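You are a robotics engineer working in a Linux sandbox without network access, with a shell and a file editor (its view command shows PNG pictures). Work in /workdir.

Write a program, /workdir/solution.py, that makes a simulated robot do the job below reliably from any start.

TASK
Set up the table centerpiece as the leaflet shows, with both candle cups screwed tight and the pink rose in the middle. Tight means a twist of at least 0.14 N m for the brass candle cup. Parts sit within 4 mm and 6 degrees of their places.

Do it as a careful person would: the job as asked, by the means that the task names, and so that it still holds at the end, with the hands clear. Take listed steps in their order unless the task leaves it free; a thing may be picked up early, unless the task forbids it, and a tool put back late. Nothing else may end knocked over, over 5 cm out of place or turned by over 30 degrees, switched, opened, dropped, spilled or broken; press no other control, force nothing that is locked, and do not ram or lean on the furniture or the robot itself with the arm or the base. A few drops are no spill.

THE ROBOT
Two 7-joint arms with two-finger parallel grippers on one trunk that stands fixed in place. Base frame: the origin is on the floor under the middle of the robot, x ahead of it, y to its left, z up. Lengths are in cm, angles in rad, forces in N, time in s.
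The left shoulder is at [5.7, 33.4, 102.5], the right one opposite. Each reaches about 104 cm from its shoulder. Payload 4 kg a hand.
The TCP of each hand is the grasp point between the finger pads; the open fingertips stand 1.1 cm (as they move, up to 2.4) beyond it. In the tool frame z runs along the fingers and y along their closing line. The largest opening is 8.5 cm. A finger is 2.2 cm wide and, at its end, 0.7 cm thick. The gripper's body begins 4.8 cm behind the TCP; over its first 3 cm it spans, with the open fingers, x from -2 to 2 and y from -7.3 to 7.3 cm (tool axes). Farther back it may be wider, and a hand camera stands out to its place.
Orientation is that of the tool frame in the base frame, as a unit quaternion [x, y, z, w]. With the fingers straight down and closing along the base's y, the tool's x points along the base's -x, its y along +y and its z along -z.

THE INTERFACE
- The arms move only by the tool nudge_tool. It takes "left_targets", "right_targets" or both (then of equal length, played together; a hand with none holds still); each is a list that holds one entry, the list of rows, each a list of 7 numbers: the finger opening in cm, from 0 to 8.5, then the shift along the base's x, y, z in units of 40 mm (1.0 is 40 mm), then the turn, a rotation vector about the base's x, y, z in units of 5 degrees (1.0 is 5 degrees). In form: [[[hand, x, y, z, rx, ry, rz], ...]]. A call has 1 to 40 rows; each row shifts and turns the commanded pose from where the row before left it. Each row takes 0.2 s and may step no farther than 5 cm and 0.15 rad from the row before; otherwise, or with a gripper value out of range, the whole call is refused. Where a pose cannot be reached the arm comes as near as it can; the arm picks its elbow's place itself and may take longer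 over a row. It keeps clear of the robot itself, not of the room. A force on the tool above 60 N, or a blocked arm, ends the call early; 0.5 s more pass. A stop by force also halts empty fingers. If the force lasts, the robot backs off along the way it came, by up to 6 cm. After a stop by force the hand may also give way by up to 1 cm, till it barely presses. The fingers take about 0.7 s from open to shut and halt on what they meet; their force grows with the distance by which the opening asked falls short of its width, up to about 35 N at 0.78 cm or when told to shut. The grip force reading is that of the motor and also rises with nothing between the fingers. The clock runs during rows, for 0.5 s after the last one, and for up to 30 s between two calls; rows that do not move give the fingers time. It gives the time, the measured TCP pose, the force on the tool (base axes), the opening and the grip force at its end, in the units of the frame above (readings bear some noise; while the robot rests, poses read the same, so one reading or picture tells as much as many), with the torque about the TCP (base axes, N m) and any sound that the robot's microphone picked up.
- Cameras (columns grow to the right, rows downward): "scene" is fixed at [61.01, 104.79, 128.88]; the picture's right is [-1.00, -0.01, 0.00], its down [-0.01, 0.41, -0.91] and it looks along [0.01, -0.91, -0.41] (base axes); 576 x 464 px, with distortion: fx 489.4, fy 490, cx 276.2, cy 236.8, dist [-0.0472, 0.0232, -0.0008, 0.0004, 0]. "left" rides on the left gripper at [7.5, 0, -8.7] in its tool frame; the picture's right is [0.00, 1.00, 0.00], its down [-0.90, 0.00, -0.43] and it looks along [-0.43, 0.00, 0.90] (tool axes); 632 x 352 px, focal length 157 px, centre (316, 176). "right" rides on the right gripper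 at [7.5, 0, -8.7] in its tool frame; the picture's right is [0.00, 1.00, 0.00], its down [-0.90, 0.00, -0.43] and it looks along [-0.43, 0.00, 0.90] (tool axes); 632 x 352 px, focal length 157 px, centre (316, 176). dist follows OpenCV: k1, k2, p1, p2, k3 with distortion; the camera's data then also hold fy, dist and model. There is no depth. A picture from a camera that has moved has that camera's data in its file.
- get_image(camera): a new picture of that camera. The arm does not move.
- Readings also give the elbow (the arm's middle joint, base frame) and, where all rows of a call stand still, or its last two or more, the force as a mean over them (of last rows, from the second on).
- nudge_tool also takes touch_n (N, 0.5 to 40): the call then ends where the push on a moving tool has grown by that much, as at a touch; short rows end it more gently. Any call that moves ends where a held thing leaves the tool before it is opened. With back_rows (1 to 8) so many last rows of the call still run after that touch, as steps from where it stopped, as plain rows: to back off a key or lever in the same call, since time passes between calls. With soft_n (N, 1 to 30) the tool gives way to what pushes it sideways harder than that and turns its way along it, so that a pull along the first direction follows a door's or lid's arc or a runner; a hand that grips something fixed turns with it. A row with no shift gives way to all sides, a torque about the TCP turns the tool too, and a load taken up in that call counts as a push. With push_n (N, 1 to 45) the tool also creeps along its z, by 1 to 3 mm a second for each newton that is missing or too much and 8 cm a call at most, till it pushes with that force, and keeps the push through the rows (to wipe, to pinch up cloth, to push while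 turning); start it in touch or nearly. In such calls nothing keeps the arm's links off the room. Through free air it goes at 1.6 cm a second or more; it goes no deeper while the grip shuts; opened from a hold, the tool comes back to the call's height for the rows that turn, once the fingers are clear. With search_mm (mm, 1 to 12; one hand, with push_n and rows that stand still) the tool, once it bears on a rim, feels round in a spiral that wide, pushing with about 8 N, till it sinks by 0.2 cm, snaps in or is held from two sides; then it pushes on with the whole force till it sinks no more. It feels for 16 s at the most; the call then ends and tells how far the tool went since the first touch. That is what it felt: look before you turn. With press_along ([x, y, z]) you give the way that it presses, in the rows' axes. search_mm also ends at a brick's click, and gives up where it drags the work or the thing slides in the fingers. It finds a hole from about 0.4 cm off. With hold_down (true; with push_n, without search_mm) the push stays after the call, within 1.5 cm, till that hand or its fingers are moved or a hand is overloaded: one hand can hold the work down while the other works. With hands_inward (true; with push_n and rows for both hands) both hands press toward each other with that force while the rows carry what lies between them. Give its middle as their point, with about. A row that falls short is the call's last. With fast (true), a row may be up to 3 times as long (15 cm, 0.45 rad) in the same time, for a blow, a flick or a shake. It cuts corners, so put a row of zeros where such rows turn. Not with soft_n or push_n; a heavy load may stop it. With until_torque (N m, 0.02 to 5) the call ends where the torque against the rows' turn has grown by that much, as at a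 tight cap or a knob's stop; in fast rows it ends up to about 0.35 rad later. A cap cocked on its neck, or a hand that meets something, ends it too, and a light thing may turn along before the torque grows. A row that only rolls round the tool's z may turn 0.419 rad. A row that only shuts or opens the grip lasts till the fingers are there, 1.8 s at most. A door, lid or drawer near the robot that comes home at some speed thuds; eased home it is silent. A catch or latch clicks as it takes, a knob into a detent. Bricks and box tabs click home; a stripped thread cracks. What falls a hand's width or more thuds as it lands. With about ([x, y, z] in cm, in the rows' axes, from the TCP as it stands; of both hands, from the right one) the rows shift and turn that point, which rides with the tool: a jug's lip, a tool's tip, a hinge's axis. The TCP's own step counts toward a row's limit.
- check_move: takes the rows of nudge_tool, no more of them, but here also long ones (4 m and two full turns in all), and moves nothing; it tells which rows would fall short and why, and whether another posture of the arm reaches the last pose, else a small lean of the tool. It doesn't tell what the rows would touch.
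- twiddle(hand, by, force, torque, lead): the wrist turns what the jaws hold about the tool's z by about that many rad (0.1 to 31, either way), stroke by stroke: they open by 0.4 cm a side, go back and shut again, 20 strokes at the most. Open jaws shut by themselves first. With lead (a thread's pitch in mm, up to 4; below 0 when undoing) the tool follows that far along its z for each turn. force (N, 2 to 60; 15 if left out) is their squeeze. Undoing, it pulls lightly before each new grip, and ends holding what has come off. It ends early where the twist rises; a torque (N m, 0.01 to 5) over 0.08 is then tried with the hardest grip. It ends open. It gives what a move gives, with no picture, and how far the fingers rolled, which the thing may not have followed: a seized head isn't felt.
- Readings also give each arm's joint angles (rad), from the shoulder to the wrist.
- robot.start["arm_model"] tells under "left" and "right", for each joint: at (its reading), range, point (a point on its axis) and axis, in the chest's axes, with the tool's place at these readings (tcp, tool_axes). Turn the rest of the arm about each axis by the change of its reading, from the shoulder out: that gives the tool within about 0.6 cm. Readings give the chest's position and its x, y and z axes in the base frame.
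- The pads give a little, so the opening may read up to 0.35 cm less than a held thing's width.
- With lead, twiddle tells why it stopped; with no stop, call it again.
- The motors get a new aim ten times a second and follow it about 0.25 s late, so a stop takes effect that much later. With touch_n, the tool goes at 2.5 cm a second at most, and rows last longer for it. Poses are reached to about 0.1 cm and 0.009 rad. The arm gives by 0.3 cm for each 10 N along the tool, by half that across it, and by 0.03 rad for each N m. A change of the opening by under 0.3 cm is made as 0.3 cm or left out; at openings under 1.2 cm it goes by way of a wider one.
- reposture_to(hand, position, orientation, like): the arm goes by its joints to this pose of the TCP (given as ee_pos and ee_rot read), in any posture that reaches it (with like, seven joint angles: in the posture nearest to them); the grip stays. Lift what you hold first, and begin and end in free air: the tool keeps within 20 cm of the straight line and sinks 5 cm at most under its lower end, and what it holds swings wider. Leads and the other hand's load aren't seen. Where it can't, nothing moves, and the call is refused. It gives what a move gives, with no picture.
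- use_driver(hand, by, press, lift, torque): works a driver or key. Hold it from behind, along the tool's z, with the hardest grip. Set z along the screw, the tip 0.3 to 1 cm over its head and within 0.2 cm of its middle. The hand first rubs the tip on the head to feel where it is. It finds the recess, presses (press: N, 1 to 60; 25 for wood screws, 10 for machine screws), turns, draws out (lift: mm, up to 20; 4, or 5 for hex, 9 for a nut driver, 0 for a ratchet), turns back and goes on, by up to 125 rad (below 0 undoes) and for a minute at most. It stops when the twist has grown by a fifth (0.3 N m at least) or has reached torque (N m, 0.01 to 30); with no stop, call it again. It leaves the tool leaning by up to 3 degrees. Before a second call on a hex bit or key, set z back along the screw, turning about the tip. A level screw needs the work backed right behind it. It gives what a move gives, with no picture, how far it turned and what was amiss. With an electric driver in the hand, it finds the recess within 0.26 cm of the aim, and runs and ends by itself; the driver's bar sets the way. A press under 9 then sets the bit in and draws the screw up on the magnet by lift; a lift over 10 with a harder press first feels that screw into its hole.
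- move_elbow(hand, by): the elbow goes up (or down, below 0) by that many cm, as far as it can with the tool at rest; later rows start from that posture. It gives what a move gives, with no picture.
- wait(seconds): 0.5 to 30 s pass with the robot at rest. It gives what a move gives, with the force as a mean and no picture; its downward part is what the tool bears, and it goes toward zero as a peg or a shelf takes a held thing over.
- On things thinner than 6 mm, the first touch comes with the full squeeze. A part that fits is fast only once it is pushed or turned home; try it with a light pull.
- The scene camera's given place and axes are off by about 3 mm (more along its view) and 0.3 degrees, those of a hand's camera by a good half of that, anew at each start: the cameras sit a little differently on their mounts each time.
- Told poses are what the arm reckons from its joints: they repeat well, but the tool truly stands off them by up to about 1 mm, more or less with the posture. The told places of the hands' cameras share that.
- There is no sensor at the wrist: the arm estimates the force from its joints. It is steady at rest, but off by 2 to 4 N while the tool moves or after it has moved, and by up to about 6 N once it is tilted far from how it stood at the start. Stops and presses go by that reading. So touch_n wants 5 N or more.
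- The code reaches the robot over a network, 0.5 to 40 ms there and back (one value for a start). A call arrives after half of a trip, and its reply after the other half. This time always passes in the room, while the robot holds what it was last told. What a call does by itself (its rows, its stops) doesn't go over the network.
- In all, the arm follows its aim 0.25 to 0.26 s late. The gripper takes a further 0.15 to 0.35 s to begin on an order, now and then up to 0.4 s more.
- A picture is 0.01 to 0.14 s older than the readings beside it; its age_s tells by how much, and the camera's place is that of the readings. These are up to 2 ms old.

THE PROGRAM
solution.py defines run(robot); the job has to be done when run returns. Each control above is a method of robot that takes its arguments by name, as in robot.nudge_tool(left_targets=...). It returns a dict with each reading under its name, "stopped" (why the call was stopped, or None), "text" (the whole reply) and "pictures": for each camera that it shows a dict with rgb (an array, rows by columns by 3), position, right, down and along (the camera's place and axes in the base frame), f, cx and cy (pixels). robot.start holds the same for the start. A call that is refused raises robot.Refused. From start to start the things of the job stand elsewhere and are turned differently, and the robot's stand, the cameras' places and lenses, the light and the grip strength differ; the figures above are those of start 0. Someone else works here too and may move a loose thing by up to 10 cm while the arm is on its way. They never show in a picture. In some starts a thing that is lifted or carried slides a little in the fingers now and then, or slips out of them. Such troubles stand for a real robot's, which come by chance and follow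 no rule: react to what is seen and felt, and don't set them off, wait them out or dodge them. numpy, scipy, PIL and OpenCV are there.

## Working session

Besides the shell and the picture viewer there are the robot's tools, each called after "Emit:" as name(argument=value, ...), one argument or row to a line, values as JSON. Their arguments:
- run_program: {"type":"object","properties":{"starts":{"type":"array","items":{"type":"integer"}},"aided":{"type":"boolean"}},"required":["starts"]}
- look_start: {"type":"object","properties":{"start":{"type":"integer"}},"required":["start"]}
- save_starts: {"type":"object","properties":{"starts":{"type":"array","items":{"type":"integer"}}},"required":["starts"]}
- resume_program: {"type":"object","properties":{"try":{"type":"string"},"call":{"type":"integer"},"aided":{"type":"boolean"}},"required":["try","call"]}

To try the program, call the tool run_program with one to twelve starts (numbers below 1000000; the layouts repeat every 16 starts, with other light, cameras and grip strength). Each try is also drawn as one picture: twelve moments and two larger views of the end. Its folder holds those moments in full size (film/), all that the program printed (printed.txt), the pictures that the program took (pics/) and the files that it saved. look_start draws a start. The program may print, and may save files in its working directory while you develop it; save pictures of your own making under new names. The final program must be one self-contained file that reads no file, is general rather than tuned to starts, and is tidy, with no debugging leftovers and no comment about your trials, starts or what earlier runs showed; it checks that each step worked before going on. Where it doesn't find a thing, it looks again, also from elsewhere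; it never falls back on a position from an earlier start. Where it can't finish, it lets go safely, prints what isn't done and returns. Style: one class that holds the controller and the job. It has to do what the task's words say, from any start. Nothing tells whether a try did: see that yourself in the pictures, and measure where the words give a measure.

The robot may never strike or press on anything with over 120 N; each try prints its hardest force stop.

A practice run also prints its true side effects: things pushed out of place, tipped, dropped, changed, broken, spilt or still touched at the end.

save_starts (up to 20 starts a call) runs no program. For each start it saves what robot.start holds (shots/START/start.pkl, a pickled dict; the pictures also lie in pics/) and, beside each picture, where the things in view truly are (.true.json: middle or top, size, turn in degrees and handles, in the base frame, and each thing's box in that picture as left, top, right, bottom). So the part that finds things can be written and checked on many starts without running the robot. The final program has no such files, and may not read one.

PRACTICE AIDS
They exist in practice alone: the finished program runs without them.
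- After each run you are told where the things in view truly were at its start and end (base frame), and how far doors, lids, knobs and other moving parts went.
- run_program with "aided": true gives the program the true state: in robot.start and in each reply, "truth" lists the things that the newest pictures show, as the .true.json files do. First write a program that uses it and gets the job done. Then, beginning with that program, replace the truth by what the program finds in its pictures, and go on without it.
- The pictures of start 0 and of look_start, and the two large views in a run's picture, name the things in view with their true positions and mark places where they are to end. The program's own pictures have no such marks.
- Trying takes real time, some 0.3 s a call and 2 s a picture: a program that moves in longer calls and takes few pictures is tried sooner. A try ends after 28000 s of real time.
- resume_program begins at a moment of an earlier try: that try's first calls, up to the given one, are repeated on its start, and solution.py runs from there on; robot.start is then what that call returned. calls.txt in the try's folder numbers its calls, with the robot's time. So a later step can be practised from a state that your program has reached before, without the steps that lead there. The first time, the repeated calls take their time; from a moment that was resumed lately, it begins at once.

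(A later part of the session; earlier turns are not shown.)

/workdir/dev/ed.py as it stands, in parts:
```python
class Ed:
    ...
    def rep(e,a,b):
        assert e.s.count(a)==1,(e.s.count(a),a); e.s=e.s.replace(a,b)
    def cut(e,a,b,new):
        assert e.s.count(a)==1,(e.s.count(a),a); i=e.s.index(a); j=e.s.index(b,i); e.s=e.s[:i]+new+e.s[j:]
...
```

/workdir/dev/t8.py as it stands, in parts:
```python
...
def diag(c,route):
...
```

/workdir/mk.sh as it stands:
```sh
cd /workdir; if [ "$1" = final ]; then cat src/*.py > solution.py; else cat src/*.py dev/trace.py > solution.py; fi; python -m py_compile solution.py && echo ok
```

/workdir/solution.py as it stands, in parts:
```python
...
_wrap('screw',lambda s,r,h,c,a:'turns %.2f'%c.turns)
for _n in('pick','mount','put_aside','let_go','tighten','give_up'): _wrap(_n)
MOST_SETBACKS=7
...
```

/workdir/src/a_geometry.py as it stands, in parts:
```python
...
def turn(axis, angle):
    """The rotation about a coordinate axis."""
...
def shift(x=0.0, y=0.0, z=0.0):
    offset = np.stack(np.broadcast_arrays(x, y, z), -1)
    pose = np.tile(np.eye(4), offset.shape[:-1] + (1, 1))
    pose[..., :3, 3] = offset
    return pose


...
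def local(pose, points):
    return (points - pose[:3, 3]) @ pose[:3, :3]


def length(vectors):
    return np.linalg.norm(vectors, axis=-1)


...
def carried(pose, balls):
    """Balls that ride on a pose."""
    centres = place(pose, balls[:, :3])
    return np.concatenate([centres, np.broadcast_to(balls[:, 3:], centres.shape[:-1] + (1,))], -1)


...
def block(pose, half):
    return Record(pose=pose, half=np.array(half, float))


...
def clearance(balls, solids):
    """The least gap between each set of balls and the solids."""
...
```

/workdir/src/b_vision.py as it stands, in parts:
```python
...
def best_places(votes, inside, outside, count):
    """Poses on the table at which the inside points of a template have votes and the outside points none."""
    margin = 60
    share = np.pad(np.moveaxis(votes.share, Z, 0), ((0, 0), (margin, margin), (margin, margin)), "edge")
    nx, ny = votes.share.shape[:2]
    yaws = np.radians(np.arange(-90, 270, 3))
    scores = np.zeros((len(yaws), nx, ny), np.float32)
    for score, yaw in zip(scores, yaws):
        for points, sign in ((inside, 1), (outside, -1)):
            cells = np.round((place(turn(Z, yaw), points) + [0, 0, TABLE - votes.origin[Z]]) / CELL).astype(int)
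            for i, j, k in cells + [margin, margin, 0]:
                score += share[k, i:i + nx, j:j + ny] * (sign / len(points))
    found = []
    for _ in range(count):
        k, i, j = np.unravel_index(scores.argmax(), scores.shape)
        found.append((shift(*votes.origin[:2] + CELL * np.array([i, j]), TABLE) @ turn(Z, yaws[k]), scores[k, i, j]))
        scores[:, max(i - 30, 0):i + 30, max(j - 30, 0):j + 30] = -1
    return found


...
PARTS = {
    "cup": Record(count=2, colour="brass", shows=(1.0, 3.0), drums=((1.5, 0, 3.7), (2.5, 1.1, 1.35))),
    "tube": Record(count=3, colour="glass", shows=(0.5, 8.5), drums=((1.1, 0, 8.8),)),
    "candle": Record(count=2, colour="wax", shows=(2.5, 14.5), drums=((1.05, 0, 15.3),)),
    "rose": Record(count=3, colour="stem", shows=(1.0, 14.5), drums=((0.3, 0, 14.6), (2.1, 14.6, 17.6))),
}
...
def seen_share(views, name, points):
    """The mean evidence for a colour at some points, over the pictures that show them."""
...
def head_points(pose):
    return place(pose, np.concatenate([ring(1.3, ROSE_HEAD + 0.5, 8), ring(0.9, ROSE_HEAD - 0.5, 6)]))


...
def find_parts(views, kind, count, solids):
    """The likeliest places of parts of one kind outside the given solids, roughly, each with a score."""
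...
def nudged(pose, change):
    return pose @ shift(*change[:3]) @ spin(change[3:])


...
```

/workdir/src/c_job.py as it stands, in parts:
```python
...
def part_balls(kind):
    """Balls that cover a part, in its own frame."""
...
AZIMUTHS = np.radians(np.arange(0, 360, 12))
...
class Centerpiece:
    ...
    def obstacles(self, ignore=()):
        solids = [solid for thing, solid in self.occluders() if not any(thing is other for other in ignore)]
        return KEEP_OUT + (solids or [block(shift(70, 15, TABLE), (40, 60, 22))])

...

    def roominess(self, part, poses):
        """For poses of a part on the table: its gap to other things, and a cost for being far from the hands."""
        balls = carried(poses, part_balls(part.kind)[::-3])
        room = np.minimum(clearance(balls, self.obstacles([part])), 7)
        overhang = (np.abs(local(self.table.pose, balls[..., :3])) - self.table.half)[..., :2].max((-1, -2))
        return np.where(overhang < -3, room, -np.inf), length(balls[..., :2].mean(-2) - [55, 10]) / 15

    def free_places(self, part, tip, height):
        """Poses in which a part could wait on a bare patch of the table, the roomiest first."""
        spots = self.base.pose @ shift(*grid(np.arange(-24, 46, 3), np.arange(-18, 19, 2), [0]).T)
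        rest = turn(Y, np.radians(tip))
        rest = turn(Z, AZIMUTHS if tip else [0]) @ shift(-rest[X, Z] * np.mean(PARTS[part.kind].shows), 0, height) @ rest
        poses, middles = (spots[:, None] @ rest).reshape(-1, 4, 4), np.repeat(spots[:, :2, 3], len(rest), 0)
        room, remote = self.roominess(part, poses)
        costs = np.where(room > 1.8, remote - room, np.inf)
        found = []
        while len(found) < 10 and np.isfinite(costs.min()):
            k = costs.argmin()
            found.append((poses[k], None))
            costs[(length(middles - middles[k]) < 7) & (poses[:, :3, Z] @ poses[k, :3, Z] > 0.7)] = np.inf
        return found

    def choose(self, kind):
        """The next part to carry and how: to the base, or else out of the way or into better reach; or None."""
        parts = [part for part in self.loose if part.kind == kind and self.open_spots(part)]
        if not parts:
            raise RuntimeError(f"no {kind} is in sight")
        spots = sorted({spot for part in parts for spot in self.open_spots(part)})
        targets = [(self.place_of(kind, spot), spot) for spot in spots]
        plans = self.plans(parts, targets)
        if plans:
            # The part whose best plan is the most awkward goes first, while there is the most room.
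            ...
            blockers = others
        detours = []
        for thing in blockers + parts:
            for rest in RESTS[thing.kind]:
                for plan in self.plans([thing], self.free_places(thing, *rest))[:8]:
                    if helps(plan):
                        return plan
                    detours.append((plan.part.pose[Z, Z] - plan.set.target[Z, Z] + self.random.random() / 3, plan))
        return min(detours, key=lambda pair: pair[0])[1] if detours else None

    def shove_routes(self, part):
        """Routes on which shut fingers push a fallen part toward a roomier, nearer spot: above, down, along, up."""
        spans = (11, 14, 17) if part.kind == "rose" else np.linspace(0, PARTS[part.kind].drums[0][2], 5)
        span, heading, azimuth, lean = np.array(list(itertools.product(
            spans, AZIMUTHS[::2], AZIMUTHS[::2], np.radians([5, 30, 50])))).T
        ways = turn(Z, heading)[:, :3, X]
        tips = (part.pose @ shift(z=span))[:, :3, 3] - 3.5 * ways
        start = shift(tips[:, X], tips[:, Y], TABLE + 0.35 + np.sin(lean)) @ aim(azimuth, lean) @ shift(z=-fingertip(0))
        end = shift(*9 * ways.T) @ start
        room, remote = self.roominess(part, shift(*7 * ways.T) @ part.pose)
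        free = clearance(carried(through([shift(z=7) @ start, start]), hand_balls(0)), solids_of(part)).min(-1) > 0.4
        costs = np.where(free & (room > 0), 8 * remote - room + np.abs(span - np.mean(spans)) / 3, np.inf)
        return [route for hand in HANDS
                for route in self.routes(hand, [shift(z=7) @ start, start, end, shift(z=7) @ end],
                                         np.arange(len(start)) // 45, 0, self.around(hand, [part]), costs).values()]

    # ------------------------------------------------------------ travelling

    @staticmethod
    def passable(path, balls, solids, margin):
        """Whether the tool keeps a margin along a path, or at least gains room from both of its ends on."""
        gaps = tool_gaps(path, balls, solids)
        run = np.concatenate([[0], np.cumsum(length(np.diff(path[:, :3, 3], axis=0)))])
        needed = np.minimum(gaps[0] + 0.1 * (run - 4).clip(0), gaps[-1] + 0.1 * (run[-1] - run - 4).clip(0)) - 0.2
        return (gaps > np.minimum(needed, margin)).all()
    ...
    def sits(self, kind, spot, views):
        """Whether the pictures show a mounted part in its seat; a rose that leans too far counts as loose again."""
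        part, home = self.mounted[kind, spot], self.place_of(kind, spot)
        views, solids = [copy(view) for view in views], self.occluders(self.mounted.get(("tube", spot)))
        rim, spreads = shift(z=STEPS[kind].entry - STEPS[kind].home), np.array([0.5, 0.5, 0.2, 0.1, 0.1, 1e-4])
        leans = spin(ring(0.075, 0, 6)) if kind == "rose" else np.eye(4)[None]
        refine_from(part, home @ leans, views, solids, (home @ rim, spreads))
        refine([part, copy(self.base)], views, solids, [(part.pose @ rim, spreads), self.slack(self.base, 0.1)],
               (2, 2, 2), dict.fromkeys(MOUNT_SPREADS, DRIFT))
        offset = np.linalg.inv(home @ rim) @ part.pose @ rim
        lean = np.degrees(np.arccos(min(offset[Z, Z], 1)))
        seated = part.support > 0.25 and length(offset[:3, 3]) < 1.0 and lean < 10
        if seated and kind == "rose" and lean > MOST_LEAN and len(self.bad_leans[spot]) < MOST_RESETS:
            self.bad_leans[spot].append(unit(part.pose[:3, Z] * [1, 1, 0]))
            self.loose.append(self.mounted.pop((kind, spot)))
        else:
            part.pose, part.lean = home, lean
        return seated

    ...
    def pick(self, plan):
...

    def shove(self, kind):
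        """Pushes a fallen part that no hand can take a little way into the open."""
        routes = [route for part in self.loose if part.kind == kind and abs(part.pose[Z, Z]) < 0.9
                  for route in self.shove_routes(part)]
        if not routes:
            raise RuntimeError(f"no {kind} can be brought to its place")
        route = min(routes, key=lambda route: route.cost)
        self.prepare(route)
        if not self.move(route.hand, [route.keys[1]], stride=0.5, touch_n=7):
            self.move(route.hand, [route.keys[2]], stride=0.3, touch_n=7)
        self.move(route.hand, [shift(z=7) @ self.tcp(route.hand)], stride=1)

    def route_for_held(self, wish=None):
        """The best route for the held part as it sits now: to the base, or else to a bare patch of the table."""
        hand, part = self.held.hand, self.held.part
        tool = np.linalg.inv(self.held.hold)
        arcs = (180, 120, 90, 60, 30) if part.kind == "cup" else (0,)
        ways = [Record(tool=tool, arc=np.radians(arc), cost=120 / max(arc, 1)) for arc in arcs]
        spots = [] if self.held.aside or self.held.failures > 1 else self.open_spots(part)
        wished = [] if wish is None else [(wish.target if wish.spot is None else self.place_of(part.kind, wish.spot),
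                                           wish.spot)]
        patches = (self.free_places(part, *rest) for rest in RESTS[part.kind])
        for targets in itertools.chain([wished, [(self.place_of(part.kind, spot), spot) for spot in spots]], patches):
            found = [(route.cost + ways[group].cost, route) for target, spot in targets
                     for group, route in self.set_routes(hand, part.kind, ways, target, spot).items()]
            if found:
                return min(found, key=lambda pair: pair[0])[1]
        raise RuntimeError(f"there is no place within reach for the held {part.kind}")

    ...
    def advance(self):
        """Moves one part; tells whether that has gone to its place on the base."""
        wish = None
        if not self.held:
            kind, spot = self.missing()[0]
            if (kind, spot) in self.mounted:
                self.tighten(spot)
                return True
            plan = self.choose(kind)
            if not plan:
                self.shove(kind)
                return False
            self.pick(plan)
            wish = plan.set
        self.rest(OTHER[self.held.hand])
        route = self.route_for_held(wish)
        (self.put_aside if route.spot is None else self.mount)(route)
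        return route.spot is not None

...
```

```bash
cd /workdir && cat dev/ed.py dev/par.sh dev/t7.py dev/t17.py dev/t20.py dev/t21.py && cat dev/trace.py && cat dev/drop.py
```

```text
class Ed:
    def __init__(e,p): e.p='/workdir/'+p; e.s=open(e.p).read()
    def rep(e,a,b):
        assert e.s.count(a)==1,(e.s.count(a),a); e.s=e.s.replace(a,b)
    def cut(e,a,b,new):
        assert e.s.count(a)==1,(e.s.count(a),a); i=e.s.index(a); j=e.s.index(b,i); e.s=e.s[:i]+new+e.s[j:]
    def __enter__(e): return e
    def __exit__(e,t,*a):
        if t is None: open(e.p,'w').write(e.s)
cd /workdir/dev; (OMP_NUM_THREADS=1 OPENBLAS_NUM_THREADS=1 python $1 0 1 2 3 4 5 6 7 > /tmp/o1 2>&1 & OMP_NUM_THREADS=1 OPENBLAS_NUM_THREADS=1 python $1 8 9 10 11 12 13 14 15 > /tmp/o2 2>&1; wait); cat /tmp/o1 /tmp/o2
# offline planning test on the fitted layouts
from lib import *
for s in map(int,sys.argv[1:]):
    st=pickle.load(open(f'/workdir/shots/{s}/start.pkl','rb'));c=Centerpiece(Fake(st))
    c.furnishings,c.loose,c.table=pickle.load(open(f'/workdir/data/fit{s}.pkl','rb'))
    out=[];t0=time.time()
    for _ in range(14):
        if not c.missing(): break
        try: p=c.choose(c.missing()[0][0])
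        except RuntimeError as e: out.append('FAIL '+str(e));break
        w=p.way.tool;h=place(w,np.array([[0,0,1.4]]))[0,2]
        out.append('%s%s%s %s h%.0f t%.0f c%.0f'%(p.part.kind[:3],'P'*bool(p.part.pink),'*ASIDE' if p.set.spot is None else '%+.0f'%p.set.spot,p.pick.hand[0],h,np.degrees(np.arccos(-w[2,2])),p.cost))
        p.part.pose=p.set.target;p.part.done=True
        if p.set.spot is not None: c.loose=[x for x in c.loose if x is not p.part];c.mounted[p.part.kind,p.set.spot]=p.part
    print(s,'%.0fs'%(time.time()-t0),'|'.join(out),flush=True)
# replays surveys: of the saved tours (numbers) or of runs (run:call), against the truth
from lib import *
import re
NM={'cup':'cup','tube':'tube','candle':'taper','rose':'silk','base':'base','rack':'holder'};MID={'cup':1.85,'tube':4.4,'candle':7.5,'rose':8.8,'base':2.25,'rack':1.8}
def setup(a):
    if ':' not in a:
        st=pickle.load(open(f'/workdir/shots/{a}/start.pkl','rb'));c=Centerpiece(Fake(st));V,T=load(int(a));V=V[1:]
    else:
        r,k=a.split(':');k=int(k);P=run_pics(r);S=run_snap(r,k);ns=[S['n']]
        while ns[-1]>1 and P[ns[-1]-1]['cam']!='scene' and P[ns[-1]-1]['state']['time']!=P.get(ns[-1]-2,{'state':{'time':-1}})['state']['time']: ns.append(ns[-1]-1)
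        first=ns[-1]==1
        if first: c=Centerpiece(Fake(S['state']))
        else: c=revive(r,k)
        V=[pview(P[n],c.corrections) for n in ns[::-1]];T=[u for n in ns for u in P[n]['truth'] or []]
    c.tour=lambda:V
    return c,V,T
def err(t,T):
    m=place(t.pose,np.array([[0,0,MID[t.kind]]]))[0];u=min([u for u in T if NM[t.kind] in u['name']],key=lambda u:length(m-u['centre']))
    return m-u['centre'],np.degrees(np.arccos(np.clip(t.pose[2,2],-1,1)))-u['tilt'],u
if __name__=='__main__':
  for a in sys.argv[1:]:
    c,V,T=setup(a);t0=time.time();ok=c.survey();out=[]
    for t in c.furnishings[:3]+c.loose:
        e,dt,u=err(t,T)
        if length(e)>.3 or abs(dt)>2 or t.support<.5 or (u['tilt']>10 and t.kind!='rose'): out.append('%s%s t%d e%s %.1f sc%.2f su%.2f'%(t.kind,u['centre'],u['tilt'],e,dt,t.score,t.support))
    k=c.table.pose@shift(-60,-60,0)
    print(a,ok,'%.0fs'%(time.time()-t0),'corner',k[:2,3],'%.0f'%np.degrees(np.arctan2(k[1,0],k[0,0])),' | '.join(out),flush=True)
    if ':' not in a: pickle.dump((c.furnishings,c.loose,c.table),open(f'/workdir/data/fit{a}.pkl','wb'))
# survey (optional) and the planner's choices from a snapshot
from t17 import *
def way(w): return 'h%.1f t%.0f'%(place(w,np.array([[0,0,1.4]]))[0,2],np.degrees(np.arccos(np.clip(-w[2,2],-1,1))))
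for a in sys.argv[1:]:
    c,V,T=setup(a);c.held=None;ok=c.survey();kind=c.missing()[0][0];print(a,ok,[(t.kind,err(t,T)[0],'%.0f'%err(t,T)[1],err(t,T)[2]['tilt'],t.pose[:3,2],'%.2f'%t.support) for t in c.loose if t.kind==kind and t.pose[2,2]<.99])
    for i in range(5):
        if c.missing()[0][0]!=kind: break
        t0=time.time()
        try: p=c.choose(kind)
        except RuntimeError as e: print('  FAIL',e,'%.0fs'%(time.time()-t0));break
        print('  ',p.part.kind,p.part.pose[:3,3],p.pick.hand,way(p.way.tool),'->',p.set.spot,p.set.target[:3,3],p.set.target[:3,2],'c%.1f %.0fs'%(p.cost,time.time()-t0),flush=True)
        p.part.pose=p.set.target;p.part.done=True
        if p.set.spot is not None: c.loose=[x for x in c.loose if x is not p.part];c.mounted[p.part.kind,p.set.spot]=p.part
# can the planner cope with a part that has fallen near where it stood?
from lib import *
rng=np.random.default_rng(int(sys.argv[1]))
for s in map(int,sys.argv[1:]):
    st=pickle.load(open(f'/workdir/shots/{s}/start.pkl','rb'));out=[];t0=time.time()
    for kind in('cup','tube','candle','rose')*2:
        c=Centerpiece(Fake(st));c.furnishings,c.loose,c.table=pickle.load(open(f'/workdir/data/fit{s}.pkl','rb'))
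        ks=list(STEPS);mine=[p for p in c.loose if p.kind==kind];part=mine[rng.integers(len(mine))]
        keep=c.open_spots(part)[rng.integers(len(c.open_spots(part)))]
        for p in list(c.loose):
            if p is not part and ks.index(p.kind)<=ks.index(kind):
                sp=[x for x in c.open_spots(p) if (p.kind,x)!=(kind,keep)][0];p.pose=c.place_of(p.kind,sp);p.done=True;c.mounted[p.kind,sp]=p;c.loose=[x for x in c.loose if x is not p]
        o=middle_of(part)[:2,3]
        while True:
            LY={k:[r for r in v if r[0]] for k,v in RESTS.items()};LY['cup']+=[(180,3.7)];tip,h=LY[kind][rng.integers(len(LY[kind]))]
            pose=shift(*(o+rng.normal(0,4,2)),TABLE)@turn(Z,rng.uniform(0,6.3))@shift(-np.mean(PARTS[kind].shows),0,h)@turn(Y,np.radians(tip))
            B=carried(pose,part_balls(kind))
            if clearance(B,c.obstacles([part]))>0 and (np.abs(local(c.table.pose,B[:,:3]))-c.table.half)[:,:2].max()<0: break
        part.pose=pose;seq=''
        for i in range(7):
            try: p=c.choose(kind)
            except RuntimeError as e: seq+='FAIL%s%s'%(middle_of(part)[:2,3].round(),pose[:3,2].round(1));break
            if not p:
                R=c.shove_routes(part) if abs(part.pose[2,2])<.9 else []
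                if not R: seq+='FAIL%s%s'%(middle_of(part)[:2,3].round(),pose[:3,2].round(1));break
                r=min(R,key=lambda r:r.cost);part.pose=shift(*(r.keys[2]-r.keys[1])[:3,3]*7/9)@part.pose;seq+='>';continue
            seq+=p.part.kind[0]+('' if p.set.spot is not None else '_' if p.set.target[2,2]<.9 else '|')
            p.part.pose=p.set.target
            if p.set.spot is not None: break
        else: seq+='LOOP'
        out.append(seq)
    print(s,'%.0fs'%(time.time()-t0),*out,flush=True)


# ================= development tracer (not part of the final program)
import pickle as _pk, time as _tm, traceback as _tb, functools as _ft
np.set_printoptions(precision=2, suppress=True, linewidth=200)
_NAMES={'cup':'cup','tube':'tube','candle':'taper','rose':'silk','base':'base','rack':'holder','leaflet':'leaf'}
_MID={'cup':1.85,'tube':4.4,'candle':7.5,'rose':8.8,'base':2.25,'rack':1.8,'leaflet':13.25}
_log=open('log.txt','w',buffering=1)
_G=Record(c=None,truth=None,n=0,calls=0,depth=0)
def L(*a):
    print('%6.1f #%d'%(_G.c.state['time'] if _G.c else 0,_G.calls),' '*_G.depth,*a,file=_log)
def _err(t):
    T=[u for u in (_G.truth or []) if _NAMES[t.kind] in u['name']]
    c=place(t.pose,np.array([[0,0,_MID[t.kind]]]))[0]
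    tilt=np.degrees(np.arccos(np.clip(t.pose[2,2],-1,1)))
    s='%s@%s t%.1f'%(t.kind,c,tilt)
    if T:
        u=min(T,key=lambda u:length(c-u['centre']))
        a=tilt-u.get('tilt',0) if t.kind in PARTS else (np.degrees(np.arctan2(t.pose[1,0],t.pose[0,0]))-u['yaw']+45)%90-45
        s+=' ERR%s %.1f'%(c-u['centre'],a)
    return s+' sup%.2f'%getattr(t,'support',-1)
class _Robot:
    def __init__(s,r): s.r=r; s.start=r.start; s.Refused=r.Refused
    def __getattr__(s,name):
        def f(**k):
            try: out=getattr(s.r,name)(**k)
            except s.Refused as e: L('REFUSED',name,str(e)[:80]); raise
            _G.calls+=1
            if out['time']>2600: raise TimeoutError('dev time limit')
            if out.get('truth') and name=='get_image':
                new={u['name']+str(np.round(u['centre'],-1)):u for u in out['truth']}
                _G.truth=(_G.truth if _G.stamp==_G.c.state['time'] and _G.truth else [])+list(out['truth']); _G.stamp=_G.c.state['time']
            if name=='get_image':
                _G.n+=1
                pic=out['pictures'][k['camera']]
                _G.pics.append(dict(pic,cam=k['camera'],state={a:b for a,b in _G.c.state.items() if a not in('pictures','text','truth')},truth=out.get('truth'),n=_G.n))
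                L('pic',_G.n,k['camera'])
            else:
                h=k.get('hand') or ('left' if 'left_targets' in k else 'right' if 'right_targets' in k else None)
                if h:
                    ex={a:b for a,b in k.items() if a in('touch_n','until_torque','push_n','search_mm','soft_n')}
                    rows=len(k[h+'_targets'][0]) if h+'_targets' in k else name
                    print('%6.1f #%d'%(out['time'],_G.calls),' '*_G.depth,'.',h[0],rows,ex or '',np.array(out[h+'_ee_pos']),'w%.2f'%out[h+'_width'],'F',np.array(out[h+'_ft_force']).round(1),'T',np.array(out[h+'_ft_torque']),(out['stopped'] or '')[:60],out.get('sound') or '',file=_log)
            return out
        return f
_G.stamp=None;_G.pics=[]
def _wrap(name,after=None,before=None):
    f=getattr(Centerpiece,name)
    @_ft.wraps(f)
    def g(self,*a,**k):
        L('>',name,before(self,*a,**k) if before else ''); _G.depth+=1; t=_tm.process_time()
        try: r=f(self,*a,**k)
        except Exception as e:
            _G.depth-=1; L('!',name,repr(e),after(self,None,*a,**k) if after and name in('sight','gauge') and (name=='sight' or self.held) else ''); raise
        _G.depth-=1
        if after: L('<',name,after(self,r,*a,**k),'cpu%.1f'%(_tm.process_time()-t))
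        return r
    setattr(Centerpiece,name,g)
def _way(w): return 'h%.1f t%.0f'%(place(w,np.array([[0,0,1.4]]))[0,2],np.degrees(np.arccos(np.clip(-w[2,2],-1,1))))
def _snap(self):
    _pk.dump(dict(F=self.furnishings,loose=self.loose,mounted=self.mounted,held=self.held,corr=self.corrections,table=self.table,n=_G.n,opening=self.opening,
        state={a:b for a,b in self.state.items() if a not in('pictures','text','truth')}),open('snap%04d.pkl'%_G.calls,'wb'))
    return ''
_wrap('survey',lambda s,r,*a,**k:str(r)+_snap(s)+''.join('\n        '+_err(t)+(' P' if getattr(t,'pink',0) else '')+' sc%.2f'%getattr(t,'score',0) for t in s.standing()))
_wrap('choose',lambda s,r,k:r and '%s %s -> %s %s c%.1f arc%.0f'%(r.pick.hand,_err(r.part),r.set.spot,_way(r.way.tool),r.cost,np.degrees(r.way.arc)),lambda s,k:k+_snap(s))
_wrap('sight',lambda s,r,p,*a,**k:_err(p),lambda s,*a,**k:_snap(s))
_rf=refine
def refine(things,*a,**k):
    r=_rf(things,*a,**k); thing=things[0]; _G.fit=Record(kind=thing.kind,pose=thing.pose,support=thing.support); _G.fit2=Record(kind=things[-1].kind,pose=things[-1].pose,support=things[-1].support); return r
_wrap('tube_offset',lambda s,r,*a,**k:str(r)+' '+_err(_G.fit)+' | '+_err(_G.fit2),lambda s,*a,**k:_snap(s))
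_wrap('sits',lambda s,r,kd,sp,*a,**k:str(r)+' '+_err(_G.fit)+(' RESET' if (kd,sp) not in s.mounted else ''),lambda s,*a,**k:_snap(s))
_wrap('gauge',lambda s,r,*a,**k:str(r)+' '+_err(s.held.part)+' '+_way(np.linalg.inv(s.held.hold))+' | '+_err(s.base),lambda s,*a,**k:_snap(s))
_wrap('watch',lambda s,r,*a,**k:r)
_wrap('route_for_held',lambda s,r,*a,**k:'%s c%.1f arc%.0f'%(r.spot,r.cost,np.degrees(r.arc)))
_wrap('screw',lambda s,r,h,c,a:'turns %.2f'%c.turns)
for _n in('pick','mount','put_aside','let_go','tighten','give_up','shove'): _wrap(_n)
MOST_IN_A_ROW=5
def run(robot):
    _G.c=c=Centerpiece(_Robot(robot))
    try: c.work()
    except Exception: print(_tb.format_exc()[-900:])
    finally:
        _pk.dump(_G.pics,open('views.pkl','wb'))
        print('t=%.0f calls=%d'%(c.state['time'],_G.calls))

# practice only: lets go of some parts during their first lift, to exercise the recovery
_mv=Centerpiece.move
_D=Record(rng=None,left=None)
def _move(self,hand,keys,stride=3.0,**k):
    if _D.rng is None:
        _D.rng=np.random.default_rng(int(abs(self.robot.start['left_ee_pos'][0]*1e4+self.robot.start['right_joint angles'][0]*1e6))+SEED);_D.left=dict(DROPS)
    if self.holds(hand) and stride==1.5 and not k and _D.left.get(self.held.part.kind,0) and not getattr(self.held.part,'dropped',0) and _D.rng.random()<.75:
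        _D.left[self.held.part.kind]-=1;h=_D.rng.uniform(0,5)
        _mv(self,hand,[shift(z=h)@self.tcp(hand)],stride=1.5)
        L('DROP',_err(self.held.part),'h%.1f'%(h+4))
        self.state=self.robot.nudge_tool(**{hand+'_targets':[[[4.5,0,0,.1,0,0,0]]*3]})
        self.grip(hand,0)
    return _mv(self,hand,keys,stride,**k)
Centerpiece.move=_move
```

```bash
cd /workdir/dev && cp ../src/c_job.py /tmp/c_job_with_shove.py && python - <<'E'
from ed import Ed
with Ed('src/c_job.py') as e:
    e.cut("    def shove_routes(self, part):","    # ------------------------------------------------------------ travelling","")
    e.cut("    def shove(self, kind):","    def route_for_held(","")
    e.rep('''            plan = self.choose(kind)
            if not plan:
                self.shove(kind)
                return False
            self.pick(plan)
''','''            plan = self.choose(kind)
            self.pick(plan)
''')
    e.rep('''        return min(detours, key=lambda pair: pair[0])[1] if detours else None
''','''        if not detours:
            raise RuntimeError(f"no {kind} can be brought to its place")
        return min(detours, key=lambda pair: pair[0])[1]
''')
    e.rep('''to the base, or else out of the way or into better reach; or None."""''','''to the base, or else out of the way or into better reach."""''')
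    e.cut("    def roominess(self, part, poses):","    def free_places(","")
    e.rep('''        room, remote = self.roominess(part, poses)
        costs = np.where(room > 1.8, remote - room, np.inf)
''','''        balls = carried(poses, part_balls(part.kind)[::-3])
        room = np.minimum(clearance(balls, self.obstacles([part])), 7)
        overhang = (np.abs(local(self.table.pose, balls[..., :3])) - self.table.half)[..., :2].max((-1, -2))
        remote = length(balls[..., :2].mean(-2) - [55, 10]) / 15
        costs = np.where((room > 1.8) & (overhang < -3), remote - room, np.inf)
''')
    e.rep("            part.pose, part.lean = home, lean\n","            part.pose = home\n")
with Ed('dev/trace.py') as e:
    e.rep(",'give_up','shove')",",'give_up')")
with Ed('dev/t21.py') as e:
    e.cut("            if not p:","            seq+=p.part.kind[0]","")
E
grep -n "\.lean\|doubt" ../src/*.py; cd .. && sh mk.sh && time sh dev/par.sh t7.py
```

```text
../src/b_vision.py:451:        doubts = np.sqrt(np.diag(np.linalg.inv(normal))).reshape(-1, 6)
../src/b_vision.py:452:        for thing, (frame, _), hold, change, doubt in zip(things, slacks, holds, changes, doubts):
../src/b_vision.py:453:            thing.pose, thing.doubt = nudged(frame, change) @ hold, doubt
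ok
0 25s cup+16 l h3 t28 c1|cup-16 l h3 t15 c1|tub+7 l h7 t45 c1|tub+0 l h7 t30 c0|tub-7 l h7 t15 c-0|can+16 l h8 t60 c1|can-16 l h8 t60 c1|ros+7 r h12 t84 c2|ros-7 l h12 t84 c2|rosP+0 l h12 t72 c2
1 29s cup+16 l h3 t28 c2|cup-16 l h3 t15 c1|tub+7 l h7 t62 c1|tub+0 r h7 t30 c0|tub-7 l h7 t15 c-0|can+16 l h8 t60 c0|can-16 l h9 t45 c2|ros+7 l h12 t84 c2|ros-7 l h12 t84 c1|rosP+0 l h12 t94 c2
2 27s cup+16 l h3 t15 c1|ros*ASIDE r h8 t94 c7|cup-16 l h3 t15 c1|tub+7 l h7 t45 c1|tub+0 l h7 t15 c-0|tub-7 l h7 t15 c-0|can+16 l h9 t45 c0|can-16 l h8 t60 c1|ros+7 l h12 t84 c3|rosP+0 r h12 t84 c1|ros-7 l h12 t94 c3
3 29s cup+16 l h3 t15 c1|cup-16 r h3 t0 c0|tub+7 l h7 t30 c0|tub+0 l h7 t15 c-0|tub-7 l h7 t15 c-0|can+16 l h9 t45 c1|can-16 l h8 t74 c1|rosP+0 r h9 t84 c9|ros+7 l h12 t84 c1|ros-7 r h12 t84 c2
4 26s cup+16 l h3 t48 c4|cup-16 l h3 t0 c0|tub+7 l h7 t15 c0|tub+0 l h7 t15 c-0|tub-7 l h7 t15 c-0|can+16 l h11 t28 c1|can-16 l h8 t60 c1|rosP+0 r h12 t84 c1|ros+7 l h12 t84 c2|ros-7 l h12 t84 c3
5 29s cup+16 l h3 t15 c1|cup-16 l h3 t0 c0|tub+7 l h7 t62 c1|tub+0 l h7 t15 c-0|tub-7 l h7 t15 c-0|can+16 r h8 t60 c1|can-16 l h8 t60 c1|ros+7 r h12 t84 c2|ros-7 l h12 t84 c2|rosP+0 l h12 t84 c2
6 26s cup+16 r h3 t0 c0|cup-16 l h3 t15 c1|tub-7 l h7 t45 c0|tub+0 l h7 t15 c-0|tub+7 l h7 t15 c-0|can-16 l h8 t60 c-0|can+16 l h8 t74 c2|ros-7 r h11 t84 c2|ros+7 r h12 t84 c2|rosP+0 r h12 t84 c4
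7 27s cup-16 r h3 t0 c1|cup+16 l h3 t0 c0|tub+0 l h7 t45 c5|tub+7 l h7 t15 c-0|tub-7 l h7 t15 c-0|can+16 l h11 t28 c1|can-16 l h8 t60 c1|ros+7 r h12 t72 c2|ros-7 l h12 t84 c2|rosP+0 l h12 t84 c6
8 29s cup-16 l h3 t15 c1|cup+16 r h3 t0 c0|tub-7 l h7 t30 c0|tub+0 l h7 t30 c0|tub+7 l h7 t15 c-0|can-16 l h9 t45 c1|can+16 l h8 t60 c1|rosP+0 r h12 t84 c2|ros-7 l h12 t84 c2|ros+7 l h12 t84 c4
9 31s cup+16 l h3 t28 c3|ros*ASIDE r h13 t72 c7|cup-16 l h3 t0 c0|tub+7 l h7 t15 c-0|tub+0 l h7 t15 c-0|tub-7 l h7 t15 c-0|can+16 l h11 t82 c2|can-16 r h11 t28 c1|ros+7 l h12 t84 c2|ros-7 r h12 t84 c1|rosP+0 l h12 t84 c1
10 23s cup-16 l h3 t15 c3|cup+16 l h3 t28 c2|tub-7 l h7 t45 c2|tub+0 l h7 t30 c0|tub+7 l h7 t15 c-0|can-16 l h11 t28 c1|can+16 l h9 t45 c1|ros-7 r h9 t84 c10|ros+7 l h10 t94 c6|rosP+0 l h12 t94 c2
11 31s cup+16 l h3 t40 c3|cup-16 r h3 t0 c1|tub+7 l h7 t15 c-0|tub+0 l h7 t15 c-0|tub-7 l h7 t15 c-0|can+16 l h8 t60 c1|can-16 l h9 t45 c1|rosP+0 r h12 t84 c3|ros+7 l h12 t84 c1|ros-7 r h12 t84 c1
12 26s cup-16 r h3 t0 c0|cup+16 l h3 t15 c2|tub+7 l h7 t30 c0|tub+0 l h7 t15 c-0|tub-7 r h7 t15 c-0|can+16 l h9 t45 c0|can-16 l h9 t45 c1|rosP+0 r h12 t84 c6|ros+7 l h12 t84 c4|ros-7 l h12 t84 c4
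13 28s cup-16 l h3 t15 c1|cup+16 r h3 t0 c0|tub-7 l h7 t45 c1|tub+0 l h7 t15 c-0|tub+7 l h7 t15 c-0|can-16 l h9 t45 c1|can+16 l h9 t45 c0|ros-7 r h13 t84 c5|rosP+0 r h13 t84 c2|ros+7 r h12 t72 c3
14 27s cup+16 l h3 t15 c2|cup-16 l h3 t15 c1|tub+7 l h7 t30 c0|tub+0 l h7 t30 c0|tub-7 l h7 t15 c-0|can+16 l h8 t60 c1|can-16 l h8 t74 c1|ros+7 l h12 t84 c2|ros-7 l h12 t84 c1|rosP+0 l h12 t94 c1
15 26s cup-16 l h3 t15 c2|cup+16 r h3 t0 c0|tub-7 l h7 t30 c0|tub+0 l h7 t30 c0|tub+7 l h7 t15 c-0|can-16 r h9 t45 c2|can+16 l h9 t45 c1|ros-7 r h12 t84 c4|ros+7 l h12 t84 c1|rosP+0 l h12 t84 c3
real	3m42.269s
user	7m11.019s
sys	0m5.698s
```

```bash
cd /workdir/dev && python - <<'E'
from ed import Ed
with Ed('src/b_vision.py') as e:
    e.rep('''        doubts = np.sqrt(np.diag(np.linalg.inv(normal))).reshape(-1, 6)
        for thing, (frame, _), hold, change, doubt in zip(things, slacks, holds, changes, doubts):
            thing.pose, thing.doubt = nudged(frame, change) @ hold, doubt
''','''        for thing, (frame, _), hold, change in zip(things, slacks, holds, changes):
            thing.pose = nudged(frame, change) @ hold
''')
E
cd .. && sh mk.sh final && awk 'length>120{print FILENAME":"FNR": "length": "$0}' src/*.py; python -m pyflakes solution.py 2>&1 | head; python - <<'E'
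import re,ast
s=open('/workdir/solution.py').read()
t=ast.parse(s)
names=set()
for n in ast.walk(t):
    if isinstance(n,(ast.FunctionDef,)): names.add(n.name)
for n in t.body:
    if isinstance(n,ast.Assign):
        for x in ast.walk(n.targets[0]):
            if isinstance(x,ast.Name): names.add(x.id)
for n in sorted(names):
    if len(re.findall(r'\b'+n+r'\b',s))<2: print('unused',n)
for k in sorted(set(re.findall(r'(?<=[(, ])([a-z_]+)=',s))):
    if not re.search(r'\.'+k+r'\b',s) and len(re.findall(r'\b'+k+r'\b(?!=)',s))==0: print('kw only',k)
E
```

```text
ok
src/b_vision.py:341: 121:             poses.sort(key=lambda pose: -seen_share(views, "petals", head_points(pose)) - 0.1 * np.tanh(10 * pose[Z, Z]))
src/c_job.py:279: 121:             keys += [(target @ turn(Z, AZIMUTHS - share * arcs) @ tools).reshape(-1, 4, 4) for share in (0.5, 1, 0.5, 0)]
src/c_job.py:319: 121:         rest = turn(Z, AZIMUTHS if tip else [0]) @ shift(-rest[X, Z] * np.mean(PARTS[part.kind].shows), 0, height) @ rest
src/c_job.py:423: 122:             tracks = np.concatenate([np.linspace(starts, middles, 25, axis=1), np.linspace(middles, ends, 25, axis=1)], 1)
src/c_job.py:579: 124:         for part in find_parts(views, kind, wanted + 1, solids + [block(shift(z=-0.6) @ self.table.pose, self.table.half)]):
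python3.13: No module named pyflakes
unused __init__
kw only flags
kw only interpolation
kw only mode
kw only orientation
kw only seconds
kw only until_torque
```

```bash
cd /workdir/dev && python - <<'E'
from ed import Ed
with Ed('src/b_vision.py') as e:
    e.rep('''            poses.sort(key=lambda pose: -seen_share(views, "petals", head_points(pose)) - 0.1 * np.tanh(10 * pose[Z, Z]))
''','''            heads = [seen_share(views, "petals", head_points(pose)) + 0.1 * np.tanh(10 * pose[Z, Z]) for pose in poses]
            poses = [poses[np.argmax(heads)]]
''')
with Ed('src/c_job.py') as e:
    e.rep('''            keys += [(target @ turn(Z, AZIMUTHS - share * arcs) @ tools).reshape(-1, 4, 4) for share in (0.5, 1, 0.5, 0)]
''','''            keys += [(target @ turn(Z, AZIMUTHS - share * arcs) @ tools).reshape(-1, 4, 4)
                     for share in (0.5, 1, 0.5, 0)]
''')
    e.rep('''        rest = turn(Z, AZIMUTHS if tip else [0]) @ shift(-rest[X, Z] * np.mean(PARTS[part.kind].shows), 0, height) @ rest
''','''        rest = shift(-rest[X, Z] * np.mean(PARTS[part.kind].shows), 0, height) @ rest
        rest = turn(Z, AZIMUTHS if tip else [0]) @ rest
''')
    e.rep('''            tracks = np.concatenate([np.linspace(starts, middles, 25, axis=1), np.linspace(middles, ends, 25, axis=1)], 1)
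''','''            tracks = np.hstack([np.linspace(starts, middles, 25, axis=1), np.linspace(middles, ends, 25, axis=1)])
''')
    e.rep('''        found = []
        for part in find_parts(views, kind, wanted + 1, solids + [block(shift(z=-0.6) @ self.table.pose, self.table.half)]):
''','''        solids.append(block(shift(z=-0.6) @ self.table.pose, self.table.half))
        found = []
        for part in find_parts(views, kind, wanted + 1, solids):
''')
E
cd .. && sh mk.sh && time sh dev/par.sh t17.py
```

```text
ok
0 True 10s corner [28.29 10.5 ] -45 
1 True 10s corner [24.79 -0.  ] -45 
2 True 9s corner [24.79 14.  ] -45 
3 True 10s corner [21.29  3.5 ] -45 
4 True 10s corner [21.29 17.5 ] -45 
5 True 10s corner [17.79 14.  ] -45 
6 True 10s corner [24.79 -0.  ] -45 
7 True 10s corner [17.79 14.  ] -45 
8 True 10s corner [21.29 -3.5 ] -45 
9 True 10s corner [28.29  3.5 ] -45 
10 True 9s corner [21.29  3.5 ] -45 
11 True 10s corner [21.29  3.5 ] -45 
12 True 10s corner [21.29 -3.5 ] -45 
13 True 10s corner [21.29  3.5 ] -45 
14 True 10s corner [24.79 -0.  ] -45 
15 True 10s corner [24.79 -0.  ] -45 
real	1m21.268s
user	2m33.795s
sys	0m6.381s
```

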